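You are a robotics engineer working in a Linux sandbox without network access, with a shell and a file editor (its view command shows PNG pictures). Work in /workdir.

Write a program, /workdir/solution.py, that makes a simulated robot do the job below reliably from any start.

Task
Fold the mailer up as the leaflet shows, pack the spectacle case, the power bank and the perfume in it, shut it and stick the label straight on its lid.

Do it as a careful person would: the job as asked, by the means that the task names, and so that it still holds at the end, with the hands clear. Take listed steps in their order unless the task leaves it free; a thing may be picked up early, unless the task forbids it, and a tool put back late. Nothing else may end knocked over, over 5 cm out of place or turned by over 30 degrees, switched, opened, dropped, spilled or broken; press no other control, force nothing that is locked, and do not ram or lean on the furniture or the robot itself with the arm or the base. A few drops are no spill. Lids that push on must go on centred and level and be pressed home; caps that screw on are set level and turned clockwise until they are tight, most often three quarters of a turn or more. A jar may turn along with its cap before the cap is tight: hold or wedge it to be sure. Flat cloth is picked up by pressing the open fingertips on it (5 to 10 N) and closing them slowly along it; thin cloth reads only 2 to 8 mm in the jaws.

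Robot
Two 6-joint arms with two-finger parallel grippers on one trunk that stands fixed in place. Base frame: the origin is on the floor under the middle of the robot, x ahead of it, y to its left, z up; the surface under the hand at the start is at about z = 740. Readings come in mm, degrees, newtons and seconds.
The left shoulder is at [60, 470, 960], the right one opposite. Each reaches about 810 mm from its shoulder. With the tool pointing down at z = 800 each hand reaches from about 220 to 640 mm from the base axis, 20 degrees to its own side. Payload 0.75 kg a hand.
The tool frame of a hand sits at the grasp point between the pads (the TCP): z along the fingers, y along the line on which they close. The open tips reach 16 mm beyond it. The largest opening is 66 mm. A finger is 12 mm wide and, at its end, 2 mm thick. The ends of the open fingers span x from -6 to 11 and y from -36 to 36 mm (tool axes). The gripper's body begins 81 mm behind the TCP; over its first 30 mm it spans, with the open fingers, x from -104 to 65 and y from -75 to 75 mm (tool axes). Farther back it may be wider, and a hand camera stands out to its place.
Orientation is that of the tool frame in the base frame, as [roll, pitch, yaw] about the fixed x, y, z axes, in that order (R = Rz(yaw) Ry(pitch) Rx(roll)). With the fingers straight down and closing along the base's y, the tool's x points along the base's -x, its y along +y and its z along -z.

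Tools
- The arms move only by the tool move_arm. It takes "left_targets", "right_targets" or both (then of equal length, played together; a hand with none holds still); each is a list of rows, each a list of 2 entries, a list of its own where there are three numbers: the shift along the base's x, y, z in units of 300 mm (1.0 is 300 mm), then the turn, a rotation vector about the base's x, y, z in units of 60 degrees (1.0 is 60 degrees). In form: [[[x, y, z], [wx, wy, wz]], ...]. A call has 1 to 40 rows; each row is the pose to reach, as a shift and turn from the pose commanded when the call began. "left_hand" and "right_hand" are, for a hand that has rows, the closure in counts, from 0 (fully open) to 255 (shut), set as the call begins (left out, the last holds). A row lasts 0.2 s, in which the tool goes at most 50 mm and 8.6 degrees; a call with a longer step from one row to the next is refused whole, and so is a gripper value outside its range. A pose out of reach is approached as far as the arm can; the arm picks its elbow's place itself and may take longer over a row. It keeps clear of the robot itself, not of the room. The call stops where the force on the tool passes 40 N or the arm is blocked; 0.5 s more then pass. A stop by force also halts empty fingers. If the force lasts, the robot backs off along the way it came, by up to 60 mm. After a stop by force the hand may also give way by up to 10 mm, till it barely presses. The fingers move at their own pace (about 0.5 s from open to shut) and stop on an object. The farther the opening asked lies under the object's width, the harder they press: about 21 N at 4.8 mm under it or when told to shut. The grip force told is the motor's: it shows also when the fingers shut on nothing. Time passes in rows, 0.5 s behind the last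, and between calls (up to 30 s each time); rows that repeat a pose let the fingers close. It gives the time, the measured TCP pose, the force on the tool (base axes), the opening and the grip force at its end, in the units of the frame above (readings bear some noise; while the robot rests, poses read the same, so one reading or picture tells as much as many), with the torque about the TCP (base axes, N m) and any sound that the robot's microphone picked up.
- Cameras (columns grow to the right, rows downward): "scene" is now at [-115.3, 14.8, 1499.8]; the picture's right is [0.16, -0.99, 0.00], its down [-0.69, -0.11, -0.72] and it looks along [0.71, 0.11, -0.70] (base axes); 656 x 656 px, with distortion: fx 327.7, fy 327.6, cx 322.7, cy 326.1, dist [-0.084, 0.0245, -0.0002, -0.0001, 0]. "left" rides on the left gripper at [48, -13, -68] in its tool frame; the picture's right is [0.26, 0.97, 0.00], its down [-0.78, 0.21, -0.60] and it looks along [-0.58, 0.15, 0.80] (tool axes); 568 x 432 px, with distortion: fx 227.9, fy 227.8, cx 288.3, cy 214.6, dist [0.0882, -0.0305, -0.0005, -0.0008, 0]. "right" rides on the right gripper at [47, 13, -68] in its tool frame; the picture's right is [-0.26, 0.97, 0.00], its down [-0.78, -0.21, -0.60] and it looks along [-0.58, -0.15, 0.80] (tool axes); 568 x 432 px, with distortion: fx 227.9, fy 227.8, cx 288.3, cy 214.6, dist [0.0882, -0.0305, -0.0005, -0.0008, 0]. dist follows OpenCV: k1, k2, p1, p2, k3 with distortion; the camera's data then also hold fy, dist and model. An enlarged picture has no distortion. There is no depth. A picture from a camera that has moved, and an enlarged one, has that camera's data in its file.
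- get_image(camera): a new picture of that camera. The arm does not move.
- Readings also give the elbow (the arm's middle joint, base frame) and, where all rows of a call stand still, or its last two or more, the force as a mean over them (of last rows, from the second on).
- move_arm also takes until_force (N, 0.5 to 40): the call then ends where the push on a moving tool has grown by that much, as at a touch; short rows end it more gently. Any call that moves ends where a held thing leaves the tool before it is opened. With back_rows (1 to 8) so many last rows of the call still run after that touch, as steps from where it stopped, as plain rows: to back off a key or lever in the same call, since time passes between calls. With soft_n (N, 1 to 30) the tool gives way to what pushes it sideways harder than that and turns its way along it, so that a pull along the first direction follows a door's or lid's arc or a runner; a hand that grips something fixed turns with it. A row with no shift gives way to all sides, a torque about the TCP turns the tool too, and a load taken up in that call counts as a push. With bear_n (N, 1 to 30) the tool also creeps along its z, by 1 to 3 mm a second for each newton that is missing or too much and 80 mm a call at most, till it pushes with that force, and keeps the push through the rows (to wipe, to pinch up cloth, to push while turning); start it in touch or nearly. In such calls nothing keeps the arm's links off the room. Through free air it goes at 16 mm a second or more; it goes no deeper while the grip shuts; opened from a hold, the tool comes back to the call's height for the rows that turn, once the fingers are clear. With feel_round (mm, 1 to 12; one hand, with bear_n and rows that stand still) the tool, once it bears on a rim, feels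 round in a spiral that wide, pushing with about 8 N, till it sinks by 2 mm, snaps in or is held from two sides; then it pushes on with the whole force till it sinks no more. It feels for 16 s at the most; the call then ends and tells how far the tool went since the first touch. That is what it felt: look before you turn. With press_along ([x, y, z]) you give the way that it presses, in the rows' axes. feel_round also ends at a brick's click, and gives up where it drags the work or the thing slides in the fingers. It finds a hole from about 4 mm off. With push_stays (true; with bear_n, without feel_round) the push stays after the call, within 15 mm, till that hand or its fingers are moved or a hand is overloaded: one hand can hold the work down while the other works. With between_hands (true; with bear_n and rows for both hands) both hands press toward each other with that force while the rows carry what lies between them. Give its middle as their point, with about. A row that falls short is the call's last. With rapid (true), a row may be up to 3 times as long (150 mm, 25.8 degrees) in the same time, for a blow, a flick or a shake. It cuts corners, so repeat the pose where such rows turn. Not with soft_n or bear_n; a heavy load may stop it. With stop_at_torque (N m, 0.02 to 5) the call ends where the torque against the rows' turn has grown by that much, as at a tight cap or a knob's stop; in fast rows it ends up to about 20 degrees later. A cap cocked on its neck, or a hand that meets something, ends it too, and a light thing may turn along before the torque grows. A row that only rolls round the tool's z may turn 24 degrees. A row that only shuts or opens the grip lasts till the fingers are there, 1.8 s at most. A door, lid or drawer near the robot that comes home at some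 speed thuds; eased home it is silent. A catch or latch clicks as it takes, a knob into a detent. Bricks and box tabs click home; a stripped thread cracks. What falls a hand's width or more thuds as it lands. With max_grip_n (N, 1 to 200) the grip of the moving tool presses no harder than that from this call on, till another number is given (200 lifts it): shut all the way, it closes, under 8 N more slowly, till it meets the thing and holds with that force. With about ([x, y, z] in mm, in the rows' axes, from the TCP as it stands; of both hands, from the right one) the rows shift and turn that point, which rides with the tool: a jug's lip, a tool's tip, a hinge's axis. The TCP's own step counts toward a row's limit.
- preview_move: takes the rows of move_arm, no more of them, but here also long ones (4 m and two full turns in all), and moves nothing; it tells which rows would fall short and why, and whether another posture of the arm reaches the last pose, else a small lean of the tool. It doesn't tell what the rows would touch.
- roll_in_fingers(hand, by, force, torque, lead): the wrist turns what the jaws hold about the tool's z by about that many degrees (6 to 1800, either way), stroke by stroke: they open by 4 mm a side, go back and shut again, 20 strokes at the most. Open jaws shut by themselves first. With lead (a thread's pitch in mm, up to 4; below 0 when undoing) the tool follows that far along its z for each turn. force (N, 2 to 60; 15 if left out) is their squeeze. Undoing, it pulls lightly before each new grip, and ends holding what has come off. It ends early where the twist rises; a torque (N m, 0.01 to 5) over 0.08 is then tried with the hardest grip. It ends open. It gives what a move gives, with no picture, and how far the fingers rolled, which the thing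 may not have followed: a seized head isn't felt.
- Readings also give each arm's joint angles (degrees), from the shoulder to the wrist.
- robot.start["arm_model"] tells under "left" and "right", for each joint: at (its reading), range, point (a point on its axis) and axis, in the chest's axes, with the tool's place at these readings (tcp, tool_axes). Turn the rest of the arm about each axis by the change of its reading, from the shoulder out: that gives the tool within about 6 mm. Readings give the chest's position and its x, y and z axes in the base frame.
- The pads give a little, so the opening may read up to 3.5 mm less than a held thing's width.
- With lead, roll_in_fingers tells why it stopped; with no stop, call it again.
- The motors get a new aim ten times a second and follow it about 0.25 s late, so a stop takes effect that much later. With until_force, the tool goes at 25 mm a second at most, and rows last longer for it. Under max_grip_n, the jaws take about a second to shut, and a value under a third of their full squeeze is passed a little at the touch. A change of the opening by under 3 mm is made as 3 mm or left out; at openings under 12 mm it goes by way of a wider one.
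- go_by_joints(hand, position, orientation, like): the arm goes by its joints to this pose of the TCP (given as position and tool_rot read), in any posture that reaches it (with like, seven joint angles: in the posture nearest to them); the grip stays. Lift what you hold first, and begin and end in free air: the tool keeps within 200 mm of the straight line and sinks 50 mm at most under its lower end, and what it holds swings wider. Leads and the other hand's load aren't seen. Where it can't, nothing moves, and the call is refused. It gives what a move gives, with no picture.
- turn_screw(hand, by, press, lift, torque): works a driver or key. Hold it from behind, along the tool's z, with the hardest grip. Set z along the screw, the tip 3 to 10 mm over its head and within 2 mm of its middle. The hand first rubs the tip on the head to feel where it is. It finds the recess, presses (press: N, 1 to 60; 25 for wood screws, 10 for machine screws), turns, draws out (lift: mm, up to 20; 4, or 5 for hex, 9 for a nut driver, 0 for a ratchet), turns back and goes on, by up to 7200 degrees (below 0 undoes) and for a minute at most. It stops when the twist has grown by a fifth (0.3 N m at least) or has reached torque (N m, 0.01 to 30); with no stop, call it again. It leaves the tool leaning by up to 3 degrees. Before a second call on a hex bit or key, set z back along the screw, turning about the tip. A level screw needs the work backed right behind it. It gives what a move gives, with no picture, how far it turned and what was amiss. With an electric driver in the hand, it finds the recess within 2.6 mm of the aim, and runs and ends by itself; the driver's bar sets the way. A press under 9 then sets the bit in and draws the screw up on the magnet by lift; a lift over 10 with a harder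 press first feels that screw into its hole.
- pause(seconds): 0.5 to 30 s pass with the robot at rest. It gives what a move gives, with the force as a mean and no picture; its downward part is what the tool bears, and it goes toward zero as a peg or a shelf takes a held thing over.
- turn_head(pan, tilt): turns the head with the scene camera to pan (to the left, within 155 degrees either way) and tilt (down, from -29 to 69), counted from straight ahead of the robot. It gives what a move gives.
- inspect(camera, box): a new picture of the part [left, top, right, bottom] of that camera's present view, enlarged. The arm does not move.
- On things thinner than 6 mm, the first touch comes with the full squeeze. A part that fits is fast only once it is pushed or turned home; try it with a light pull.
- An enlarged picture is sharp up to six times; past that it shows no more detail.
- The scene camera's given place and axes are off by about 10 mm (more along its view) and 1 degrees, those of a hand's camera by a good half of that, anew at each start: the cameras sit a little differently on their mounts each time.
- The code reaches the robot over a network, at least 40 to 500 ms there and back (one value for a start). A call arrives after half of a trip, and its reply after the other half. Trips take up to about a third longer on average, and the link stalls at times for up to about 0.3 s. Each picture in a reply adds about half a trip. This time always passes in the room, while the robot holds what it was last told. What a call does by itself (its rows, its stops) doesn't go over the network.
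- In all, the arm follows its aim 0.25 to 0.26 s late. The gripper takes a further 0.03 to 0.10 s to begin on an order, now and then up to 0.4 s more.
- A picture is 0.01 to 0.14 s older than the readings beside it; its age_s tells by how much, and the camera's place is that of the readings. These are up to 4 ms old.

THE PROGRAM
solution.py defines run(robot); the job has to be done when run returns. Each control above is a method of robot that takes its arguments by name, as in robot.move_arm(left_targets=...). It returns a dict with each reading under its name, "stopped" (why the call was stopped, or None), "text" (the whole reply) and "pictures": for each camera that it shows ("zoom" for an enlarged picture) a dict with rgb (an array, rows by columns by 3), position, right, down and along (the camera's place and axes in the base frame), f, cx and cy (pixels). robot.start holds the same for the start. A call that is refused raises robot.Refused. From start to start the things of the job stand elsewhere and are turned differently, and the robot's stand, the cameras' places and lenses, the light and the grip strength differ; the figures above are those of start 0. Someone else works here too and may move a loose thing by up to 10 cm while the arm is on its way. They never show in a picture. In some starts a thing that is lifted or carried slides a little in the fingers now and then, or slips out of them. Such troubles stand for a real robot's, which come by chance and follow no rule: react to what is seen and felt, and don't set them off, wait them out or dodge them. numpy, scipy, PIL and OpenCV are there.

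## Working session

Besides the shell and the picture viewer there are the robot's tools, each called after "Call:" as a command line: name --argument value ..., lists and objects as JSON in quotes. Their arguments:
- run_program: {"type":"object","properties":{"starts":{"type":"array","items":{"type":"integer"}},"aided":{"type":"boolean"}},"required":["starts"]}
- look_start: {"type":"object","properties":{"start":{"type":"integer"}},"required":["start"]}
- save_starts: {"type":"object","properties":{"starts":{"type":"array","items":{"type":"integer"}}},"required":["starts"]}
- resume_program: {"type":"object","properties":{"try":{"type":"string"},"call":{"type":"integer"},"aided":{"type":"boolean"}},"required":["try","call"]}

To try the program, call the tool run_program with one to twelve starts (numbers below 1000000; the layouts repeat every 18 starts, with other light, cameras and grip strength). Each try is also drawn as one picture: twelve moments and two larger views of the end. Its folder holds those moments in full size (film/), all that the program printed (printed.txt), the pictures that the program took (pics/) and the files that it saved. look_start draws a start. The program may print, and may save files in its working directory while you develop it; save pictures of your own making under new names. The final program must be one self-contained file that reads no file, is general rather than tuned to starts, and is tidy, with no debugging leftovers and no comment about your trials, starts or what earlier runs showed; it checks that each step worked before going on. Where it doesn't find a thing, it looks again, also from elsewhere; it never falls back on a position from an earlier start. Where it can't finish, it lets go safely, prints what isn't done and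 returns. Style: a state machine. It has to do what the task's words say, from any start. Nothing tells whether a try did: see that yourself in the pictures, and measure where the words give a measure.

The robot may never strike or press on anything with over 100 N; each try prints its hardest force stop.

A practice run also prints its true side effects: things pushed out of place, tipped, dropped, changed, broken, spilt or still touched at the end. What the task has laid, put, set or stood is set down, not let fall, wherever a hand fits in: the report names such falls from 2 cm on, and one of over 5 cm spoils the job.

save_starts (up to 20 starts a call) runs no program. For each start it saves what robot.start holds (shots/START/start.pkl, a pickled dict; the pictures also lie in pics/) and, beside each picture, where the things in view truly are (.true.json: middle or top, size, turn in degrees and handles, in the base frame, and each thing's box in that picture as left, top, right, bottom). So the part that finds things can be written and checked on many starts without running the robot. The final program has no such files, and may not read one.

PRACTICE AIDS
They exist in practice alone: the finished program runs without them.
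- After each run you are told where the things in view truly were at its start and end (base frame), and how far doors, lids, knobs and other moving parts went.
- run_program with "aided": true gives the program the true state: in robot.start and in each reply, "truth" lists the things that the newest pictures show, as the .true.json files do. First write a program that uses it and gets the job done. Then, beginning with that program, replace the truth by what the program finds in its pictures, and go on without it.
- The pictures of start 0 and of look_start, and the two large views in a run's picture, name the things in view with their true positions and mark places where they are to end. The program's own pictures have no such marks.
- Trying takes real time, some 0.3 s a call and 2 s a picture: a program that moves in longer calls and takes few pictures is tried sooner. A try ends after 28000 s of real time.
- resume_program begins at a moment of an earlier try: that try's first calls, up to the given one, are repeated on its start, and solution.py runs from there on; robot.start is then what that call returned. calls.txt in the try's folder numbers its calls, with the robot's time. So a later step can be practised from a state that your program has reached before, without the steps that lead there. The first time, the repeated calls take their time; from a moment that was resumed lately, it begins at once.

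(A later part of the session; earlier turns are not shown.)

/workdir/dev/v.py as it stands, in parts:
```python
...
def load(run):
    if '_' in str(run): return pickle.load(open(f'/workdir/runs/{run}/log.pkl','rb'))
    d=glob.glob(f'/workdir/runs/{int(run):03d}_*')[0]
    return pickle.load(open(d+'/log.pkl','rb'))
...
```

View /workdir/runs/108_start130/film.png

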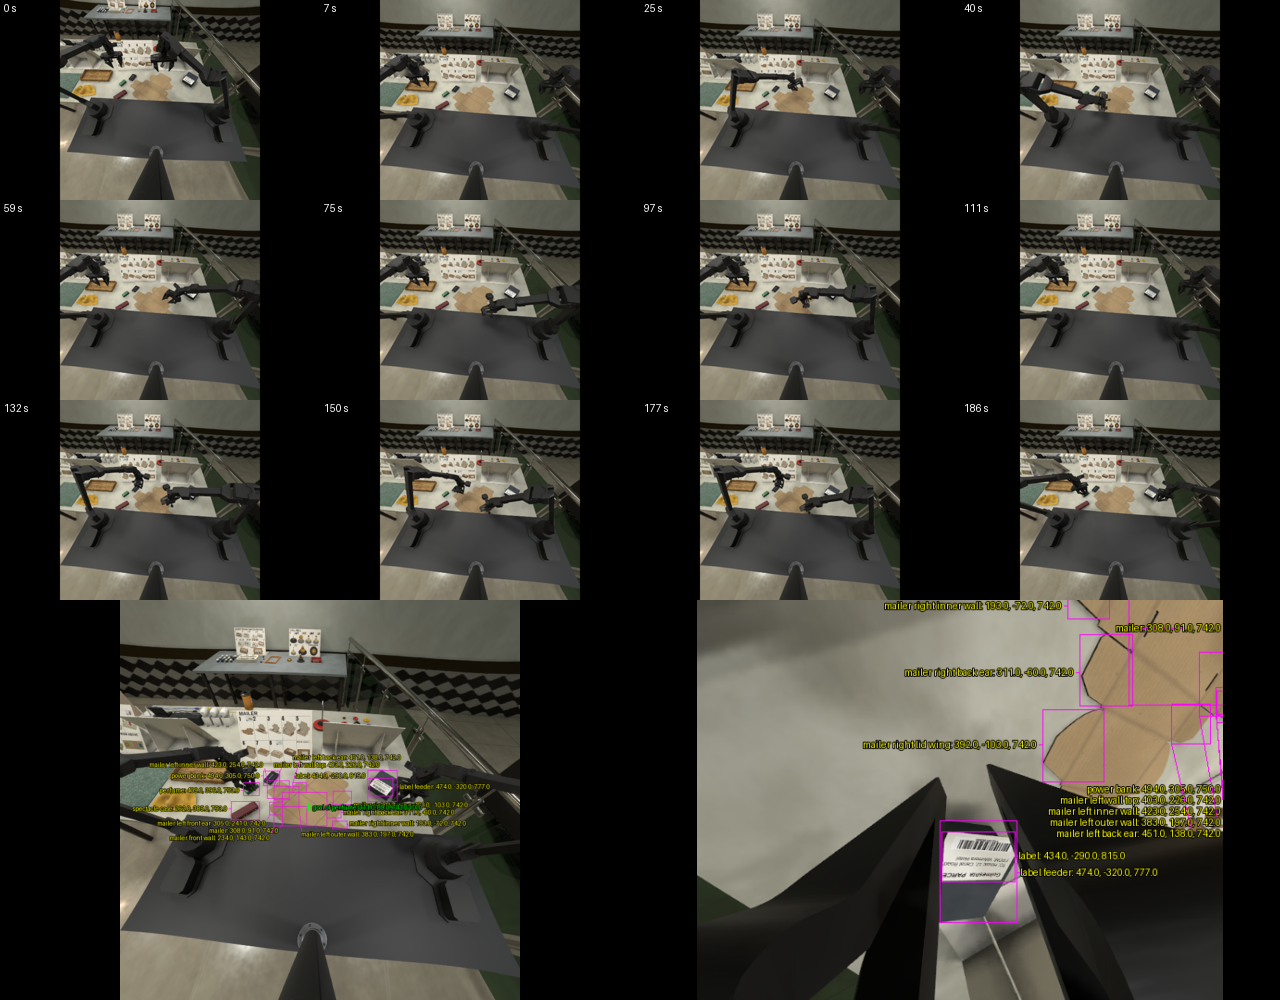

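```bash
cd /workdir; grep -h "TEXT" runs/*/out.txt | grep -i "body" | cut -c1-200 | sort | uniq -c | sort -rn | head -30; grep -l "robot's body" runs/*/out.txt
```

```text
      2    TEXT 42 right hand out of reach, approached as far as the arm can: row 13 (row 13: the arm would meet the robot's body; short by 2.0 mm and 6.0 degrees)
      2    TEXT 23 left hand out of reach, approached as far as the arm can: row 14 (row 14: the arm would meet the robot's body; short by 3.0 mm and 6.0 degrees)
      1    TEXT 99 right hand out of reach, approached as far as the arm can: row 3 (row 3: the arm would meet the robot's body; short by 8.0 mm and 1.0 degrees)
      1    TEXT 81 right hand out of reach, approached as far as the arm can: row 3 (row 3: the arm would meet the robot's body; short by 9.0 mm and 1.0 degrees)
      1    TEXT 63 right hand out of reach, approached as far as the arm can: row 3 (row 3: the arm would meet the robot's body; short by 6.0 mm and 1.0 degrees)
      1    TEXT 63 left hand out of reach, approached as far as the arm can: row 2 (row 2: the arm would meet the robot's body; short by 5.0 mm and 0.0 degrees)
      1    TEXT 62 left hand out of reach, approached as far as the arm can: row 7 (row 7: the arm would meet the robot's body; short by 6.0 mm and 0.0 degrees)
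      1    TEXT 59 right hand out of reach, approached as far as the arm can: row 4 (row 4: the arm would meet the robot's body; short by 7.0 mm and 1.0 degrees)
      1    TEXT 55 left hand out of reach, approached as far as the arm can: row 11 (row 11: the arm would meet the robot's body; short by 2.0 mm and 6.0 degrees)
      1    TEXT 544 right hand out of reach, approached as far as the arm can: row 21 (row 21: the arm would meet the robot's body; short by 13.0 mm and 0.0 degrees)
      1    TEXT 51 left hand out of reach, approached as far as the arm can: row 13 (row 13: the arm would meet the robot's body; short by 2.0 mm and 8.0 degrees)
      1    TEXT 50 right hand out of reach, approached as far as the arm can: row 23 (row 23: the arm would meet the robot's body; short by 2.0 mm and 4.0 degrees)
      1    TEXT 50 right hand out of reach, approached as far as the arm can: row 13 (row 13: the arm would meet the robot's body; short by 2.0 mm and 5.0 degrees)
      1    TEXT 44 right hand out of reach, approached as far as the arm can: row 16 (row 16: the arm would meet the robot's body; short by 5.0 mm and 8.0 degrees)
      1    TEXT 44 right hand out of reach, approached as far as the arm can: row 16 (row 16: the arm would meet the robot's body; short by 4.0 mm and 7.0 degrees)
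      1    TEXT 44 right hand out of reach, approached as far as the arm can: row 16 (row 16: the arm would meet the robot's body; short by 3.0 mm and 6.0 degrees)
      1    TEXT 40 right hand out of reach, approached as far as the arm can: row 16 (row 16: the arm would meet the robot's body; short by 3.0 mm and 6.0 degrees)
      1    TEXT 40 right hand out of reach, approached as far as the arm can: row 13 (row 13: the arm would meet the robot's body; short by 2.0 mm and 7.0 degrees)
      1    TEXT 40 right hand out of reach, approached as far as the arm can: row 13 (row 13: the arm would meet the robot's body; short by 2.0 mm and 6.0 degrees)
      1    TEXT 23 left hand out of reach, approached as far as the arm can: row 17 (row 17: the arm would meet the robot's body; short by 3.0 mm and 8.0 degrees)
      1    TEXT 23 left hand out of reach, approached as far as the arm can: row 17 (row 17: the arm would meet the robot's body; short by 2.0 mm and 6.0 degrees)
      1    TEXT 23 left hand out of reach, approached as far as the arm can: row 17 (row 17: the arm would meet the robot's body; short by 1.0 mm and 3.0 degrees)
      1    TEXT 23 left hand out of reach, approached as far as the arm can: row 11 (row 11: the arm would meet the robot's body; short by 1.0 mm and 6.0 degrees)
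      1    TEXT 21 left hand out of reach, approached as far as the arm can: row 13 (row 13: the arm would meet the robot's body; short by 1.0 mm and 3.0 degrees)
      1    TEXT 109 right hand out of reach, approached as far as the arm can: row 23 (row 23: the arm would meet the robot's body; short by 2.0 mm and 7.0 degrees)
      1    TEXT 109 right hand out of reach, approached as far as the arm can: row 13 (row 13: the arm would meet the robot's body; short by 2.0 mm and 5.0 degrees)
runs/013_start8/out.txt
runs/019_start8/out.txt
runs/037_start7/out.txt
runs/066_start5/out.txt
runs/077_start1/out.txt
runs/077_start10/out.txt
runs/077_start4/out.txt
runs/077_start9/out.txt
runs/078_start1/out.txt
runs/078_start13/out.txt
runs/079_start13/out.txt
runs/081_start7/out.txt
runs/082_start19/out.txt
runs/092_start43/out.txt
runs/092_start49/out.txt
runs/104_start115/out.txt
runs/104_start121/out.txt
runs/105_start127/out.txt
runs/106_start127/out.txt
runs/106_start133/out.txt
runs/108_start130/out.txt
runs/108_start139/out.txt
```

```bash
cd /workdir/dev; cat shape.py; cat pack.py
```

```text
# ---------------------------------------------------------------- measuring the mailer

Panel = namedtuple("Panel", "parent out distance outline")


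def whole_panels():
    """The panels of both halves by name, each after its parent."""
    panels = {}
    for name, (parent, out, distance, outline) in PANELS.items():
        out, outline = vec(*out, 0), np.array([(x, y, 0) for x, y in outline], float)
        if outline[0, 1] == 0:
            panels[name] = Panel(parent, out, distance, np.vstack([outline[1:-1], outline[-2:0:-1] * MIRROR["right"]]))
            continue
        for side, mirror in MIRROR.items():
            panels[f"{side} {name}"] = Panel(parent if parent in panels else f"{side} {parent}", out * mirror, distance,
                                             (outline * mirror)[::SIDE[side]])
    return panels


def inside(outline, points):
    """Which flat points lie inside a panel's outline."""
    sides, off = np.roll(outline, -1, 0) - outline, points[:, None] - outline
    return (sides[:, 1] * off[..., 0] >= sides[:, 0] * off[..., 1]).all(1)


def panel_rims():
    """Points round all panels as edges, with the number of each one's panel and of the panel beyond (-1 at a cut)."""
    rims = [(a + (b - a) * t, unit(b - a), np.cross(UP, unit(b - a)), number)
            for number, panel in enumerate(WHOLE.values()) for a, b in zip(panel.outline, np.roll(panel.outline, -1, 0))
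            for t in np.linspace(0, 1, 2 * int(np.linalg.norm(b - a) / 5) + 3)[1::2]]
    points, along, outward, numbers = map(np.array, zip(*rims))
    beyond = np.array([inside(panel.outline, points + outward) for panel in WHOLE.values()])
    return as_edges(points, along, outward), numbers, np.where(beyond.any(0), beyond.argmax(0), -1)


CREASE_RANGE = {"front": (-3, 104), "back": (-3, 100), "lid": (-14, 94), "tuck": (-3, 100), "ear": (-70, 110),
                "wing": (-3, 110), "outer": (-3, 95), "top": (-3, 100), "inner": (-3, 100)}
WHOLE = whole_panels()
RIMS, RIM_PANEL, RIM_BEYOND = panel_rims()


class Shape:
    """The mailer at a place with its creases at certain angles."""

    def __init__(self, place, angles):
        self.place, self.angles, frames = place, angles, {}
        for name, panel in WHOLE.items():
            R, t = frames.get(panel.parent, (place.R, place.origin))
            crease = panel.out * panel.distance + UP * CARD / 2
            turn = rot(vec(panel.out[1], -panel.out[0], 0) * angles.get(name, 0.0))
            frames[name] = R @ turn, t + R @ (crease - turn @ crease)
        self.R, self.t = map(np.array, zip(*frames.values()))

    def changed(self, names, by):
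        """This shape with its place changed by the first three values and the named creases by the others."""
        angles = {name: self.angles.get(name, 0.0) + change for name, change in zip(names, by[3:])}
        return Shape(self.place.changed(by[:3]), {**self.angles, **angles})

    def rims(self, chosen, heights):
        """The chosen edges of the panels, each at its height in the card's thickness."""
        panels = RIM_PANEL[chosen]
        return np.einsum("nij,knj->kni", self.R[panels], RIMS[:, chosen] + np.multiply.outer(heights, UP)) + self.t[panels]

    def points(self):
        return self.rims(RIM_PANEL >= 0, 0.0)[0]

    def faces(self, eye):
        """For each panel, the height of the face that shows from a point."""
        return CARD * (((eye - self.t) * self.R[:, :, 2]).sum(1) > 0)

    def cover(self, view, scale=1):
        """The mask of the pixels that the mailer covers, in a picture that is smaller by a scale."""
        mask = np.zeros(view.light[::scale, ::scale].shape, np.uint8)
        corners = [(panel.outline + UP * z) @ R.T + t
                   for panel, z, R, t in zip(WHOLE.values(), self.faces(view.pose[0]), self.R, self.t)]
        pixels = np.round(view.project(np.vstack(corners)) * 16 / scale).astype(np.int32)
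        for outline in np.split(pixels, np.cumsum([len(points) for points in corners[:-1]])):
            cv2.fillConvexPoly(mask, outline, 1, shift=4)
        return mask

    def open_cuts(self, eye):
        """The numbers of the edge points at which a cut or a sharp fold shows from a point."""
        normals = self.R[:, :, 2]
        chosen = np.flatnonzero((RIM_BEYOND < 0) | ((normals[RIM_PANEL] * normals[RIM_BEYOND]).sum(1) < 0.5))
        points, _, outside = self.rims(chosen, CARD / 2)
        facing = 2 * ((outside - points) * (eye - points)).sum(1) > 0.3 * np.linalg.norm(eye - points, axis=1)
        chosen, points = chosen[facing], points[facing]
        shown = points[:, 2] > TABLE + CARD
        for panel, R, t in zip(WHOLE.values(), self.R, self.t):
            start, end = (points - t) @ R - UP * CARD / 2, (eye - t) @ R - UP * CARD / 2
            share = start[:, 2] / (start[:, 2] - end[2])
            shown &= ~((share > 0.004) & (share < 1) & inside(panel.outline, start + share[:, None] * (end - start)))
        return chosen[shown]


class Evidence:
    """What a picture shows of card: where it is, where it is not, and where its cut edges run."""

    def __init__(self, view, covers=()):
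        share = balanced(view)
        self.view = view
        self.brown = np.minimum((share[..., 0] - share[..., 2]) / (share[..., 0] + share[..., 2] + 0.12), 0.2)
        card, light = (self.brown > 0.11) & (share[..., 0] > 0.12), share.mean(-1)
        dark = (~card & (light < 0.42)).astype(np.uint8)
        hidden = cv2.morphologyEx(dark, cv2.MORPH_CLOSE, np.ones((7, 7)))
        hidden = cv2.morphologyEx(hidden, cv2.MORPH_OPEN, np.ones((13, 13)))
        hidden = hidden | cv2.dilate(hidden, np.ones((9, 9))) & dark
        self.known = (hidden == 0) & (card | (light > 0.2)) & open_view(view) & ~filled(view, *covers)
        self.votes = (np.where(card, 1, -2) * self.known).astype(np.float32)
        slope = cv2.GaussianBlur(np.hypot(*np.gradient(np.log(share[..., 0] + 0.1))), (0, 0), 1.6)
        within = cv2.erode(cv2.morphologyEx(card.astype(np.uint8), cv2.MORPH_CLOSE, np.ones((5, 5))), np.ones((9, 9))) > 0
        within &= ~filled(view, *covers)
        self.rough = np.where(within, np.minimum(slope / 0.09, 1.3) - 0.35, 0).astype(np.float32)

    def area_score(self, shape):
        """How well a shape's silhouette agrees with the picture, in pixels."""
        return 4 * (shape.cover(self.view, 2) * self.votes[::2, ::2]).sum()

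    def full_score(self, shape):
        cuts = self.view.project(shape.rims(shape.open_cuts(self.view.pose[0]), CARD / 2)[0])
        return self.area_score(shape) + 30 * np.nansum(read(self.rough, cuts))

    def shift(self, shape, *steps):
        """Moves a shape, in ever smaller steps, to where its silhouette agrees best."""
        for step, way in product(steps, np.diag([1, 1, 0.4])):
            shape = max((shape.changed((), way * step * n) for n in (0, -1, 1, -2, 2, -3, 3)), key=self.area_score)
        return shape

    def scan(self, shape, names, step):
        """Sets each named crease to the angle that agrees best."""
        for name in names:
            angles = np.arange(*CREASE_RANGE[name.split()[-1]], step)
            shapes = [Shape(shape.place, {**shape.angles, name: angle}) for angle in angles]
            shape = max([shape] + shapes, key=self.full_score)
        return shape

    def fit(self, shape, names, reaches):
        """Lays the shape's outline and cut edges on the picture's."""
        view, everything = self.view, np.arange(len(RIM_PANEL))
        faces = shape.faces(view.pose[0])[RIM_PANEL]
        pixels = view.project(shape.rims(everything, faces))
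        beyond = pixels[0] + 4 * across(pixels)
        outer = everything[(read(shape.cover(view), beyond) == 0) & (read(self.known, beyond) == 1)]
        cuts = np.setdiff1d(shape.open_cuts(view.pose[0]), outer)
        cuts = cuts[np.nan_to_num(read(self.rough, pixels[0, cuts])) != 0]
        chosen, heights, count = np.r_[outer, cuts], np.r_[faces[outer], np.full(len(cuts), CARD / 2)], len(outer)

        def seek(_, u, n, reach):
            found, height = steps_across(self.brown, u, n, reach, self.known)
            steps = np.arange(-reach, reach + 0.1, 0.5)
            ridge = np.nan_to_num(read(self.rough, u[count:, None] + n[count:, None] * steps[:, None]))
            found[count:] = u[count:] + n[count:] * steps[np.argmax(ridge - 0.02 * np.abs(steps), 1), None]
            return found, np.r_[height[:count] > 0.05, ridge.max(1) > 0.25]

        by = fit_outline(view, lambda v: view.project(shape.changed(names, v).rims(chosen, heights)),
                         vec(6, 6, 2, *[3] * len(names)), reaches, seek)[0]
        return shape.changed(names, np.clip(by, -8, 8))

    def measure(self, shape, names):
        """The shape that the picture shows, given that of a guess only the place and the named creases may be wrong."""
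        shape = self.fit(self.shift(self.scan(self.shift(shape, 16, 8), names, 6), 6, 3), names, (8, 5))
        return self.fit(self.scan(shape, names, 2.5), names, (5, 4, 3))

    def misfit(self, shape):
        """The pixels in and round a shape that speak against it, as a share of those that speak for it."""
        cover = shape.cover(self.view)
        wrong = self.votes * (2.0 * cover - cv2.dilate(cover, np.ones((31, 31)))) < 0
        wrong = cv2.morphologyEx(wrong.astype(np.uint8), cv2.MORPH_OPEN, np.ones((5, 5)))
        return wrong.sum() / max(1, (self.votes * cover > 0).sum())


# ---------------------------------------------------------------- packing

# Each of the goods: its colour, its size and the radius of its edges; the middle of its underside in the mailer and its
# axes there; and the ways to hold it (which way round the hand is, and its pitch along the thing), which all keep the
# hand off the lid.
Good = namedtuple("Good", "name colour size rounding slot axes holds")
GOODS = (Good("power bank", "black", vec(85, 50, 20), 3, vec(3, 28, CARD), np.eye(3), ((-1, 21), (-1, 15))),
         Good("perfume", "green", vec(75, 34, 26), 0.5, vec(2, -36, CARD), np.eye(3), ((-1, 21), (-1, 15))),
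         Good("spectacle case", "red", vec(135, 48, 26), 7, vec(-6, 0, CARD + 26), Ry(-8) @ Rx(-3) @ Rz(-90),
              ((1, 8), (-1, 8))))

DEPTH = 14      # how far the fingertips reach below the top of a thing
# The hand as boxes in the tool's axes: lower and upper fingers, rail, motor, camera and wrist.
HAND_PARTS = np.array([((-18, -48, -50), (18, 48, -17)), ((-31, -61, -70), (31, 61, -50)),
                       ((-35, -78, -105), (35, 78, -70)), ((-104, -25, -135), (-35, 25, -85)),
                       ((35, -25, -85), (65, 25, -60)), ((-38, -38, -215), (38, 38, -105))], float)
HAND_CORNERS = np.array([corner for part in HAND_PARTS for corner in product(*part.T)])


def hold_axes(side, pitch):
    return Ry(-pitch) @ axes(-UP, vec(0, side, 0))


def off_points(pose, points):
    """By how much a hand at this pose clears some points."""
    local = (points - pose[0]) @ pose[1]
    return np.maximum(HAND_PARTS[:, None, 0] - local, local - HAND_PARTS[:, None, 1]).max(2).min()


def off_platform(pose):
    """By how much a hand at this pose clears the robot's platform."""
    return (pose[0] + HAND_CORNERS @ pose[1].T - [PLATFORM[0], 0, PLATFORM[1]])[:, ::2].max(1).min()


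class Packer(Folder):
    """Puts the goods into the mailer with the left hand."""

    def __init__(self, robot):
        super().__init__(robot)
        self.taken = {}     # for a hand that carries a thing, the pose at which it took it

    def seek_good(self, good):
        """The place of one of the goods on the table."""
        def on_table(x, y):
            return 150 < x < 750 and -100 < y < 750 and (np.abs(self.box.local(vec(x, y, TABLE))[:2]) > (75, 105)).any()

        for view in self.views("left", vec(390, 410, TABLE), 300):
            score, place = find_block(view, good, on_table)
            say('   seek', good.name, view.hand, round(score, 2), place and place.origin, place and place.angle)
            if score > 0.6:
                return fit_block(view, place, good, (8, 5, 3))
        raise Trouble(f"the {good.name} is not in sight")

    def off_mailer(self, poses):
        """By how much a hand clears the mailer at these poses."""
        points = Shape(self.box, self.angles).points()
        return min(off_points(pose, points) for pose in poses)

    def slot_pose(self, good, side, pitch):
        """The pose of the hand that holds a thing in its slot."""
        return pose_at(self.box.at(good.slot + good.axes[:, 2] * (good.size[2] - DEPTH)),
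                       self.box.R @ good.axes @ hold_axes(side, pitch))

    def plan_grasp(self, good, place):
        """The poses at which the hand takes a thing and sets it down."""
        arm, best = self.arms["left"], (0.0, None)
        for half_turn, (side, pitch), lean in product((0, 180), good.holds, (0, 9, -9, 18, -18)):
            take = pose_at(place.at(0, 0, good.size[2] - DEPTH),
                           Rz(place.angle + half_turn) @ Rx(lean) @ hold_axes(side, pitch))
            put = self.slot_pose(good, side, pitch)
            room = min(arm.room(p + UP * up, R) for p, R in (take, put) for up in (0, 90))
            if room > 4 and off_platform(take) > 3 and OPEN / 2 * abs(take[1][2, 1]) < good.size[2] - DEPTH:
                free = self.off_mailer([(take[0] + UP * up, take[1]) for up in (0, 45, 90, 130)])
                score = (100 + min(room, 20) + pitch - 2 * abs(lean) + 3 * min(free - 20, 0)
                         - np.linalg.norm(rotvec(take[1] @ arm.aim[1].T)) / 30)
                if free > -8 and score > best[0]:
                    best = score, (take, put)
        require(best[1], f"no grasp reaches the {good.name}")
        return best[1]

    def sight_good(self, good, last):
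        """The place of a thing at or near its last one, by the hand's camera or else by the scene camera."""
        for camera in (("left",), ("scene", last.origin, 220)):
            view = self.rig.look(*camera)
            score, rough = find_block(view, good, lambda x, y: np.linalg.norm(vec(x, y, TABLE) - last.origin) < 140)
            say('   sight', camera[0], round(score, 2))
            if score > 0.65:
                return fit_block(view, rough, good, (12, 8, 5, 4))
        raise Trouble(f"the {good.name} is not where it was")

    def draw_out(self, good, place):
        """Slides a thing away from the platform with the fingertips pressed on it."""
        rig, (p, R) = self.rig, pose_at(place.at(0, 0, good.size[2]), Ry(10) @ DOWN)
        rig.go("left", *self.way_round((p + UP * 130, R)), (p + UP * 10, R), grip=SHUT)
        rig.go("left", (p, R), step=4, push=-6 * UP)
        self.mark('drawing', self.left)
        rig.shift("left", vec(290 - place.origin[0], 0, 0), step=8, push=(3, 0, -6))
        rig.shift("left", UP * 6, step=6)
        rig.shift("left", UP * 124)

    def close_in(self, good):
        """Comes down over a thing, following it by the hand's camera. Gives its place."""
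        rig, place, distance = self.rig, self.seek_good(good), 130
        if place.origin[0] < PLATFORM[0] + 64:
            self.draw_out(good, place)
            place = self.seek_good(good)
        for _ in range(6):
            p, R = self.plan_grasp(good, place)[0]
            rig.go("left", *self.way_round((p + UP * distance, R)), grip=OPEN)
            before, place = place, self.sight_good(good, place)
            say('   fit', distance, place.origin - before.origin, wrap(place.angle - before.angle, 180))
            if distance == 40 and place.near(before, 8, 6, 180):
                return place
            distance = 40 if place.near(before, 25, 15, 180) else 130
        raise Trouble(f"the {good.name} does not lie still")

    def way_round(self, pose):
        """Poses on the left hand's way to a pose that keep it off the mailer's lid."""
        rig, arm = self.rig, self.arms["left"]
        start, low, ways = arm.aim, min(arm.aim[0][2], pose[0][2]), []
        for vias in ([], [(vec(310, 310, low + 20), pose[1])],
                     [(start[0] + vec(0, 70, 20), start[1]), (vec(310, 380, low + 20), pose[1])]):
            way = [start]
            with suppress(Trouble):
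                for stop in (*vias, pose):
                    way += [raised(step, low) for step in rig.by_joints("left", stop, way[-1])]
                ways.append((min(self.off_mailer(way), 20), way[1:]))
        require(ways, "the left hand does not reach")
        return max(ways, key=lambda pair: pair[0])[1]

    def take_good(self, good):
        """Takes a thing off the table. Gives the pose at which to set it down."""
        rig, arm = self.rig, self.arms["left"]
        (p, R), put = self.plan_grasp(good, self.close_in(good))
        rig.go("left", *self.way_round((p + UP * 40, R)), (p + UP * 24, R))
        rig.settle("left")
        for height in (10, 5, 0):
            rig.go("left", (p + UP * height, R), step=5)
            say('   down', rig.miss("left"), arm.force)
            require(rig.miss("left")[2] > -2.5 or arm.force[2] < 12, f"a finger came down on the {good.name}")
        rig.grip("left", SHUT, rest=6, max_grip_n=9)
        self.mark('gripped', self.left)
        require(np.abs(arm.gap - good.size[1:]).min() < 5, f"the {good.name} is not between the fingers")
        self.taken["left"] = p, R
        rig.go("left", (p + UP * 90, R), step=15, carrying=True)
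        require(np.abs(arm.gap - good.size[1:]).min() < 5, f"the {good.name} has slipped out of the fingers")
        return put

    def set_down(self, hand, pose):
        """Lowers what a hand carries from just above its place, and lets go of it."""
        rig, (p, R) = self.rig, pose
        rig.go(hand, (p + UP * 8, R), step=12, carrying=True)
        rig.settle(hand)
        rig.go(hand, (p - UP * 2, R), step=4, push=-2 * UP)
        self.mark('set', self.left)
        rig.go(hand, pose, grip=self.arms[hand].gap + 9, rest=2, max_grip_n=200)
        self.taken.pop(hand, None)

    def way_in(self, good, put):
        """The poses by which the hand comes from beside the mailer to above a slot."""
        rim = put[0] + UP * (70 - good.slot[2]) + self.box.way(-0.5 * good.slot[2], 0, 0)
        return [(rim + self.box.way(by), put[1]) for by in ((-50, 170, 18), (-22, 12, 18), (0, 0, 5))]

    def put_good(self, good, put):
        beside, *way = self.way_in(good, put)
        self.rig.go("left", *self.way_round(beside), *way, step=25, carrying=True)
        self.rig.settle("left")
        self.mark('over', self.left)
        self.set_down("left", put)
        self.rig.go("left", *self.way_in(good, put)[::-1], step=25)

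    def put_back(self, hand):
        """Sets what a hand still carries down where it took it."""
        pose = self.taken[hand]
        self.rig.go(hand, *self.rig.over(hand, pose, TABLE + 150), step=25)
        self.set_down(hand, pose)
        self.rig.shift(hand, UP * 100)

    def see_packed(self, good):
        """How far to the left of its slot a thing lies, or None if it is not to be seen in the mailer."""
        self.park("left")
        corners = good.slot + (CORNERS * (good.size + [16, 16, 0])) @ good.axes.T
        self.covers[good.name] = corners
        view = self.see("lid").view
        opening = filled(view, self.box.at(CORNERS * [115, 179, 0] + UP * RIM))
        shown = coloured(view, good.colour) & opening
        share = shown.sum() / (filled(view, self.box.at(corners)) & opening).sum()
        say('   packed', round(share, 2))
        if share < 0.15:
            del self.covers[good.name]
            return None
        seen = view.on_level(np.argwhere(shown)[:, ::-1], TABLE + good.slot[2] + good.size[2] - 5)
        return np.percentile(self.box.local(seen)[:, 1], (1, 99)).mean() - good.slot[1]

    def shift_packed(self, good, put, by):
        """Takes hold of a thing that lies this far to the left of its slot, and moves it there."""
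        rig, (p, R) = self.rig, put
        aside = p + self.box.way(0, by, 0)
        beside, *way = self.way_in(good, (aside, R))
        rig.go("left", *self.way_round(beside), *way, grip=good.size[1] + 14)
        rig.settle("left")
        rig.go("left", (aside + UP * 8, R), (aside, R), step=8)
        rig.grip("left", SHUT, rest=6, max_grip_n=9)
        rig.go("left", (aside + UP * 4, R), (p + UP * 4, R), step=4)
        self.set_down("left", put)
        rig.go("left", *self.way_in(good, put)[::-1], step=25)
```

```bash
cd /workdir; grep -n "robot's body" runs/{066_start5,037_start7,081_start7,082_start19,092_start43,092_start49,104_start115,104_start121,105_start127,106_start127,106_start133,108_start139}/out.txt | cut -c1-220; cat dev/lib.py | head -60; cat dev/d5.py; cat dev/d4.py
```

```text
runs/066_start5/out.txt:2:   TEXT 544 right hand out of reach, approached as far as the arm can: row 21 (row 21: the arm would meet the robot's body; short by 13.0 mm and 0.0 degrees)
runs/037_start7/out.txt:4:   TEXT 59 right hand out of reach, approached as far as the arm can: row 4 (row 4: the arm would meet the robot's body; short by 7.0 mm and 1.0 degrees)
runs/081_start7/out.txt:4:   TEXT 44 right hand out of reach, approached as far as the arm can: row 16 (row 16: the arm would meet the robot's body; short by 4.0 mm and 7.0 degrees)
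runs/082_start19/out.txt:4:   TEXT 42 right hand out of reach, approached as far as the arm can: row 13 (row 13: the arm would meet the robot's body; short by 2.0 mm and 6.0 degrees)
runs/092_start43/out.txt:4:   TEXT 44 right hand out of reach, approached as far as the arm can: row 16 (row 16: the arm would meet the robot's body; short by 3.0 mm and 6.0 degrees)
runs/092_start49/out.txt:4:   TEXT 23 left hand out of reach, approached as far as the arm can: row 17 (row 17: the arm would meet the robot's body; short by 3.0 mm and 8.0 degrees)
runs/104_start115/out.txt:4:   TEXT 44 right hand out of reach, approached as far as the arm can: row 16 (row 16: the arm would meet the robot's body; short by 5.0 mm and 8.0 degrees)
runs/104_start121/out.txt:4:   TEXT 23 left hand out of reach, approached as far as the arm can: row 17 (row 17: the arm would meet the robot's body; short by 1.0 mm and 3.0 degrees)
runs/105_start127/out.txt:4:   TEXT 42 right hand out of reach, approached as far as the arm can: row 13 (row 13: the arm would meet the robot's body; short by 2.0 mm and 6.0 degrees)
runs/106_start127/out.txt:4:   TEXT 40 right hand out of reach, approached as far as the arm can: row 13 (row 13: the arm would meet the robot's body; short by 2.0 mm and 7.0 degrees)
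runs/106_start133/out.txt:4:   TEXT 40 right hand out of reach, approached as far as the arm can: row 16 (row 16: the arm would meet the robot's body; short by 3.0 mm and 6.0 degrees)
runs/108_start139/out.txt:4:   TEXT 23 left hand out of reach, approached as far as the arm can: row 17 (row 17: the arm would meet the robot's body; short by 2.0 mm and 6.0 degrees)
exec(''.join(open('/workdir/dev/'+f).read() for f in 'core.py see.py model.py goods.py shape.py hand.py job0.py fold.py pack.py shut.py label.py job.py'.split()))
import pickle,glob,sys,time
from v import load,sheet
np.set_printoptions(precision=1,suppress=True,linewidth=200)
def say(*a): print(*a)
def view_of(l):
    v=View(l['pic'])
    if l.get('mount') is not None: v.hand,v.mount,v.gap=l['cam'],l['mount'],l['gap'][l['cam']]
    return v
def draw(v,*sets,im=None):
    im=v.rgb.copy() if im is None else im
    for P,c in zip(sets,((255,0,0),(0,255,0),(0,128,255),(255,255,0))):
        for u in np.asarray(P).reshape(-1,2):
            if np.isfinite(u).all() and np.abs(u).max()<5000: cv2.circle(im,(int(u[0]*16),int(u[1]*16)),12,c,-1,cv2.LINE_AA,4)
    return im
# reach sweep: each state with the box displaced from its stand and with real calibration errors
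exec(open('lib.py').read()); exec(open('dry.py').read())
def say(*a): pass
WORST={}
def mv(rig,paths,**k):
    _move(rig,paths,**k); rows=rig.last_rows
    for h in HANDS: rig.arms[h].q=rig.arms[h].aim_q; rig.arms[h].gap=rig.arms[h].opening; rig.arms[h].force=np.zeros(3)
    for h in paths:
        Q=np.array([r[h].q for r in rows]); f=sys._getframe(1)
        while f.f_code.co_name in('go','shift','grip','both','travel','rise','settle'): f=f.f_back
        for n,v in (('range',min((Q-JOINT_RANGE[:,0]).min(),(JOINT_RANGE[:,1]-Q).min())),('q5',np.abs(Q[:,4]).min()),('elbow',Q[:,2].min()-11)):
            if v<WORST.get(n,(1e9,))[0]: WORST[n]=(round(v),h[0],f.f_code.co_name,f.f_lineno)
Rig.move=mv
ERR=[]
for d in sorted(glob.glob('../runs/092_start*')):
    import os
    if os.path.exists('errs.pkl'): ERR=pickle.load(open('errs.pkl','rb')); break
    ERR.append(pickle.load(open(d+'/log.pkl','rb'))[-1]['errors'])
pickle.dump(ERR,open('errs.pkl','wb'))
Job.see=lambda j,*n:None; Job.expect=lambda j,*a:None
def mark(j,tag,h,off=None,**k):
    if tag=='lean-9': j.rig.clicks+=2
Job.mark=mark; Job.check_shut=lambda j:(j.left.travel(((0, 240, 135), leaning(-90, 50)), grip=OPEN),j.clear(j.left)); DryRobot.Refused=KeyError
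def attempt(place,f,err,**angles):
    j=dry_job(Job,*place); WORST.clear()
    for h,a in j.arms.items(): a.errors=err[h].copy(); a.aim=a.pose(a.aim_q)
    j.stands={k:Place(*place) for k in STANDS}; j.angles.update(angles)
    try: j.clear(); f(j)
    except Trouble as e:
        import traceback
        fr=[x for x in traceback.extract_tb(e.__traceback__) if x.name not in('go','shift','grip','both','travel','rise','settle','move','mv','rows_for','dry_rows','row_after','by_joints','require','<dictcomp>')][-1]
        return f'{str(e)[4]}:{fr.name}:{fr.lineno}'
def sweep(name,base,f,xs=(-25,0,25),ys=(-25,0,25),ts=(-6,6),errs=(0,3,6),**angles):
    bad=Counter(); n=0; w={}
    for dx in xs:
        for dy in ys:
            for dt in ts:
                for e in errs:
                    r=attempt(vec(*base)+(dx,dy,dt),f,ERR[e],**angles); n+=1
                    if r: bad[(r,dx,dy)]+=1
                    elif dx==dy==0:
                        for k,v in WORST.items(): w[k]=min(w.get(k,v),v)
    print(name,base,n,'bad',sum(bad.values()),dict(bad),w,flush=True)
if len(sys.argv)>1: exec(sys.argv[1])
# dry run of the state machine: d4.py [v] [python to exec]
import sys
exec(open('lib.py').read()); exec(open('dry.py').read())
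VERBOSE='v' in sys.argv[1:]
TYP={'lid':5,'back':44,'front':13,'left outer':47,'right outer':47,'left top':35,'right top':35,'tuck':44}
DY=0
for a in sys.argv[1:]:
    if '=' in a: exec(a)
def sync(j):
    for n,a in j.angles.items():
        w=n.split(' ',1)
        if w[0] in HANDS: STATE[w[0]][w[1]]=a
        else: state(**{n:a})
def see(j,*names):
    if j.state=='lift the lid' and getattr(j,'pried',0): j.angles['lid']=TYP['lid']
    if j.state=='raise the back wall': j.angles['back']=TYP['back']
    if j.state=='lift the front wall' and 'front' in names: j.angles['front']=TYP['front']
    if j.state=='fold the right back ear': j.angles['back']=TYP['back']-10
    sync(j)
def enter(j,s):
    j.state=s; sync(j); print('##',s); j.rig.clicks=0
    if s=='peel the label': raise SystemExit
def mark(j,tag,h,off=None,**k):
    if tag=='trouble': raise SystemExit
    if tag=='lid': j.pried=1
    if tag=='lean-9': j.rig.clicks+=2
    if tag=='drawn': sync(j)
    if tag=='r112' and h.name=='right': state('right',outer=90,top=90,inner=90)
    if tag.startswith('steer'): a,b=eval(tag[5:]); state(lid=a,tuck=b)
    if VERBOSE: print('--',tag)
Job.see=see; Job.check_shut=lambda j:(j.left.travel(((0, 240, 135), leaning(-90, 50)), grip=OPEN),j.clear(j.left)); Job.enter=enter; Job.mark=mark; Job.do_pack=lambda j,g:None; DryRobot.Refused=KeyError
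j=dry_job(Job,320,60,-20); j.stands={k:Place(*u).changed((0,DY,0)) for k,(u,z) in STANDS.items()}
j.step='lift the lid'
try: j.run()
except SystemExit: print('rows',j.robot.rows,'calls',j.robot.calls)
if 'foot' in sys.argv: [print(k,v) for k,v in FOOT.items() if v[0]>150]
```

```bash
cd /workdir; ls shots | head -30; python3 - <<'E'
import json,glob
for s in sorted(glob.glob('shots/*'),key=lambda x:int(x.split('/')[1]) if x.split('/')[1].isdigit() else 1e9):
    fs=glob.glob(s+'/pics/*scene*.true.json')
    if not fs: continue
    t=json.load(open(fs[0]))
    th=t if isinstance(t,list) else t.get('things',t)
    for x in th:
        if x['name']=='mailer': print(s,x)
E
cat dev/dry.py
```

```text
0
1
10
11
12
13
14
15
16
17
2
3
4
5
6
7
8
9
shots/0 {'name': 'mailer', 'centre': [344.0, 144.0, 741.0], 'size': [196.0, 118.0, 3.0], 'yaw': -85.0, 'tilt': 0, 'foot_top_z': [740.0, 743.0], 'box': [260, 385, 340, 430]}
shots/1 {'name': 'mailer', 'centre': [346.0, 21.0, 741.0], 'size': [196.0, 118.0, 3.0], 'yaw': -125.0, 'tilt': 0, 'foot_top_z': [740.0, 743.0], 'box': [284, 242, 362, 303]}
shots/2 {'name': 'mailer', 'centre': [344.0, 54.0, 741.0], 'size': [196.0, 118.0, 3.0], 'yaw': -122.0, 'tilt': 0, 'foot_top_z': [740.0, 743.0], 'box': [260, 368, 345, 434]}
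shots/3 {'name': 'mailer', 'centre': [309.0, -7.0, 741.0], 'size': [196.0, 118.0, 3.0], 'yaw': -96.0, 'tilt': 0, 'foot_top_z': [740.0, 743.0], 'box': [281, 275, 370, 326]}
shots/4 {'name': 'mailer', 'centre': [301.0, 92.0, 741.0], 'size': [196.0, 118.0, 3.0], 'yaw': -123.0, 'tilt': 0, 'foot_top_z': [740.0, 743.0], 'box': [290, 312, 362, 366]}
shots/5 {'name': 'mailer', 'centre': [298.0, 5.0, 741.0], 'size': [196.0, 118.0, 3.0], 'yaw': -68.0, 'tilt': 0, 'foot_top_z': [740.0, 743.0], 'box': [291, 333, 382, 391]}
shots/6 {'name': 'mailer', 'centre': [369.0, 126.0, 741.0], 'size': [196.0, 118.0, 3.0], 'yaw': -71.0, 'tilt': 0, 'foot_top_z': [740.0, 743.0], 'box': [264, 364, 346, 415]}
shots/7 {'name': 'mailer', 'centre': [281.0, 89.0, 741.0], 'size': [196.0, 118.0, 3.0], 'yaw': -102.0, 'tilt': 0, 'foot_top_z': [740.0, 743.0], 'box': [233, 345, 327, 395]}
shots/8 {'name': 'mailer', 'centre': [331.0, 29.0, 741.0], 'size': [196.0, 118.0, 3.0], 'yaw': -85.0, 'tilt': 0, 'foot_top_z': [740.0, 743.0], 'box': [292, 313, 357, 346]}
shots/9 {'name': 'mailer', 'centre': [306.0, 65.0, 741.0], 'size': [196.0, 118.0, 3.0], 'yaw': -69.0, 'tilt': 0, 'foot_top_z': [740.0, 743.0], 'box': [263, 266, 356, 325]}
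shots/10 {'name': 'mailer', 'centre': [291.0, 51.0, 741.0], 'size': [196.0, 118.0, 3.0], 'yaw': -63.0, 'tilt': 0, 'foot_top_z': [740.0, 743.0], 'box': [278, 280, 371, 335]}
shots/11 {'name': 'mailer', 'centre': [349.0, 44.0, 741.0], 'size': [196.0, 118.0, 3.0], 'yaw': -104.0, 'tilt': 0, 'foot_top_z': [740.0, 743.0], 'box': [277, 346, 349, 393]}
shots/12 {'name': 'mailer', 'centre': [276.0, -5.0, 741.0], 'size': [196.0, 118.0, 3.0], 'yaw': -111.0, 'tilt': 0, 'foot_top_z': [740.0, 743.0], 'box': [300, 309, 387, 360]}
shots/13 {'name': 'mailer', 'centre': [326.0, -34.0, 741.0], 'size': [196.0, 118.0, 3.0], 'yaw': -72.0, 'tilt': 0, 'foot_top_z': [740.0, 743.0], 'box': [308, 279, 379, 324]}
shots/14 {'name': 'mailer', 'centre': [314.0, 44.0, 741.0], 'size': [196.0, 118.0, 3.0], 'yaw': -90.0, 'tilt': 0, 'foot_top_z': [740.0, 743.0], 'box': [264, 311, 348, 357]}
shots/15 {'name': 'mailer', 'centre': [329.0, -27.0, 741.0], 'size': [196.0, 118.0, 3.0], 'yaw': -114.0, 'tilt': 0, 'foot_top_z': [740.0, 743.0], 'box': [309, 335, 393, 398]}
shots/16 {'name': 'mailer', 'centre': [349.0, 13.0, 741.0], 'size': [196.0, 118.0, 3.0], 'yaw': -66.0, 'tilt': 0, 'foot_top_z': [740.0, 743.0], 'box': [294, 273, 376, 328]}
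shots/17 {'name': 'mailer', 'centre': [318.0, -25.0, 741.0], 'size': [196.0, 118.0, 3.0], 'yaw': -108.0, 'tilt': 0, 'foot_top_z': [740.0, 743.0], 'box': [317, 272, 398, 331]}
def folded(panel, angles, points):
    """Where flat points (x, y, z) of a panel of the left half lie with the creases at these angles."""
    points = np.asarray(points, float)
    while panel != "base":
        parent, (x, y), distance, _ = PANELS[panel]
        crease = vec(x * distance, y * distance, CARD / 2)
        points = crease + (points - crease) @ rot(vec(y, -x, 0) * angles.get(panel, 0.0)).T
        panel = parent
    return points

# dry-run checker: exec after the solution's code
import sys
np.set_printoptions(precision=0,suppress=True,linewidth=200)
def say(*a): print(*a)
def hand_boxes(g):
    B=[]
    for s in (1,-1):
        for z0 in (16,10,2,-8,-20,-34,-50):
            z1={16:10,10:2,2:-8,-8:-20,-20:-34,-34:-50,-50:-70}[z0]; d=min(66,16-(z0+z1)/2)
            y=sorted([s*(g/2+d*0.12),s*(g/2+2+d*0.39)]); B.append(('finger' if z0<10 else 'tip',(-5-d*0.39,y[0],z1),(5+d*0.39,y[1],z0)))
    return B+[('rail',(-35,-78,-105),(35,78,-70)),('block',(-104,-25,-135),(-35,25,-85)),('cam',(35,-25,-85),(65,25,-60)),('wrist',(-38,-38,-215),(38,38,-105))]
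def cloud(pose,g,skip=('tip',)):
    P=[]
    for n,lo,hi in hand_boxes(g):
        if n in skip: continue
        k=2 if n=='finger' else 4
        P.append(np.stack(np.meshgrid(*[np.linspace(a,b,k) for a,b in zip(lo,hi)]),-1).reshape(-1,3))
    return pose[0]+np.vstack(P)@pose[1].T
def dist(P,pose,g,skip=()):
    L=(P-pose[0])@pose[1]; best=(1e9,'')
    for n,lo,hi in hand_boxes(g):
        if n in skip: continue
        d=np.maximum(np.array(lo)-L,L-np.array(hi)); d=np.linalg.norm(np.maximum(d,0),axis=1)+np.minimum(d.max(1),0)
        if d.min()<best[0]: best=(d.min(),n)
    return best
def panel_points(name):
    poly=np.array(PANELS[name][3],np.float32); lo,hi=poly.min(0),poly.max(0)
    G=np.stack(np.meshgrid(*[np.linspace(a,b,int((b-a)/6)+2) for a,b in zip(lo,hi)]),-1).reshape(-1,2)
    G=np.array([p for p in G if cv2.pointPolygonTest(poly,(float(p[0]),float(p[1])),True)>=-0.1]+list(poly))
    return np.c_[G,np.full(len(G),1.4)]
PP={n:panel_points(n) for n in PANELS}
STATE={'left':{},'right':{}}; DRY=[None]; FRAMES=[]
def state(side=None,**k):
    for h in ([side] if side else HANDS): STATE[h].update({n.replace('_',' '):v for n,v in k.items()})
class DryRobot:
    start=None
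    def move_arm(s,**k): s.rows+=len(k.get('left_targets') or k.get('right_targets')); s.calls+=1; return dict(stopped=None,text='')
    def pause(s,**k): return dict(stopped=None,text='')
    rows=0; calls=0
def dry_take(rig,reply):
    return reply
Rig.take=dry_take
_move=Rig.move; _rows=Rig.rows_for
def dry_rows(rig,paths,*a):
    rows=_rows(rig,paths,*a); rig.last_rows=rows; return rows
Rig.rows_for=dry_rows
def dry_move(rig,paths,**k):
    _move(rig,paths,**k); j=DRY[0]; rows=rig.last_rows
    for h in HANDS: rig.arms[h].q=rig.arms[h].aim_q; rig.arms[h].gap=rig.arms[h].opening; rig.arms[h].force=np.zeros(3)
    f=sys._getframe(1)
    while f.f_code.co_name in('go','shift','grip','both','travel','rise','settle'): f=f.f_back
    for h in paths:
        g=rig.arms[h].opening; Q=np.array([r[h].q for r in rows]); o=OTHER[h]; out={}
        def rec(n,v,w=''):
            if v<out.get(n,(1e9,))[0]: out[n]=(v,w)
        for r in rows[::2]+rows[-1:]:
            P=cloud(r[h].aim,g); Bd=cloud(r[h].aim,g,('tip','finger'))
            rec('table',Bd[:,2].min()-740); rec('platform',np.maximum(P[:,0]-185,P[:,2]-836).min())
            rec('other',dist(P,r[o].aim if o in r else rig.arms[o].aim,rig.arms[o].opening)[0])
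            for zz in (770,820):
                B=j.box.local(P[P[:,2]<zz]); key=(getattr(j,'state',''),h,zz)
                if len(B) and 'carry' not in f.f_code.co_name and 'drag' not in f.f_code.co_name: k=np.abs(B[:,1]).argmax(); FOOT[key]=max(FOOT.get(key,(0,0)),(round(abs(B[k,1])),round(B[k,0])))
            rec('far',640-P[:,0].max())
            rec('feeder',np.maximum(P[:,1]+215,P[:,2]-820).min())
            rec('items',np.maximum(250-P[:,1],P[:,2]-768).min())
            for side in HANDS:
                for n in PANELS:
                    if n in('base','top'): continue
                    W=j.box.at(folded(n,STATE[side],PP[n])*MIRROR[side])
                    if W[:,2].max()<746 or np.linalg.norm(W-r[h].aim[0],axis=1).min()>200: continue
                    d,w=dist(W,r[h].aim,g,('tip',)); rec(side[0]+'.'+n,d+(6 if w=='finger' else 0),w)
        warn=' '.join(f"{n}{'/'+w if w else ''}={v-(6 if w=='finger' else 0):.0f}" for n,(v,w) in out.items() if v<(20 if n=='other' else FINGER_OK if w=='finger' else 5))
        room=min((Q-JOINT_RANGE[:,0]).min(),(JOINT_RANGE[:,1]-Q).min())
        if room<12: warn+=f' ROOM={room:.0f}'
        if np.abs(Q[:,4]).min()<13: warn+=f' Q5={np.abs(Q[:,4]).min():.0f}'
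        if Q[-1,4]<0: warn+=' FLIPPED'
        if Q[:,2].min()<28: warn+=f' STRETCH={Q[:,2].min():.0f}'
        key=(h,tuple(re.sub(r'=.*','',w) for w in warn.split())); same=LAST.get(h)==key; LAST[h]=key
        if (warn and not same) or (VERBOSE and h==list(paths)[0]): print(f"{f.f_code.co_name}:{f.f_lineno} {h[0]} n={len(rows)}",j.box.local(rig.arms[h].point()),Q[-1],warn)
Rig.move=dry_move
FOOT={}; VERBOSE=False; LAST={}; FINGER_OK=0
def dry_job(cls,x,y,a=0):
    j=DRY[0]=cls(DryRobot()); j.box=Place(x,y,a)
    for h,arm in j.arms.items():
        arm.aim=(vec(270,440*SIDE[h],1040),DOWN); arm.q=arm.aim_q=arm.readings_for(*arm.aim); arm.commanded=arm.aim; arm.sag*=0
    return j
```

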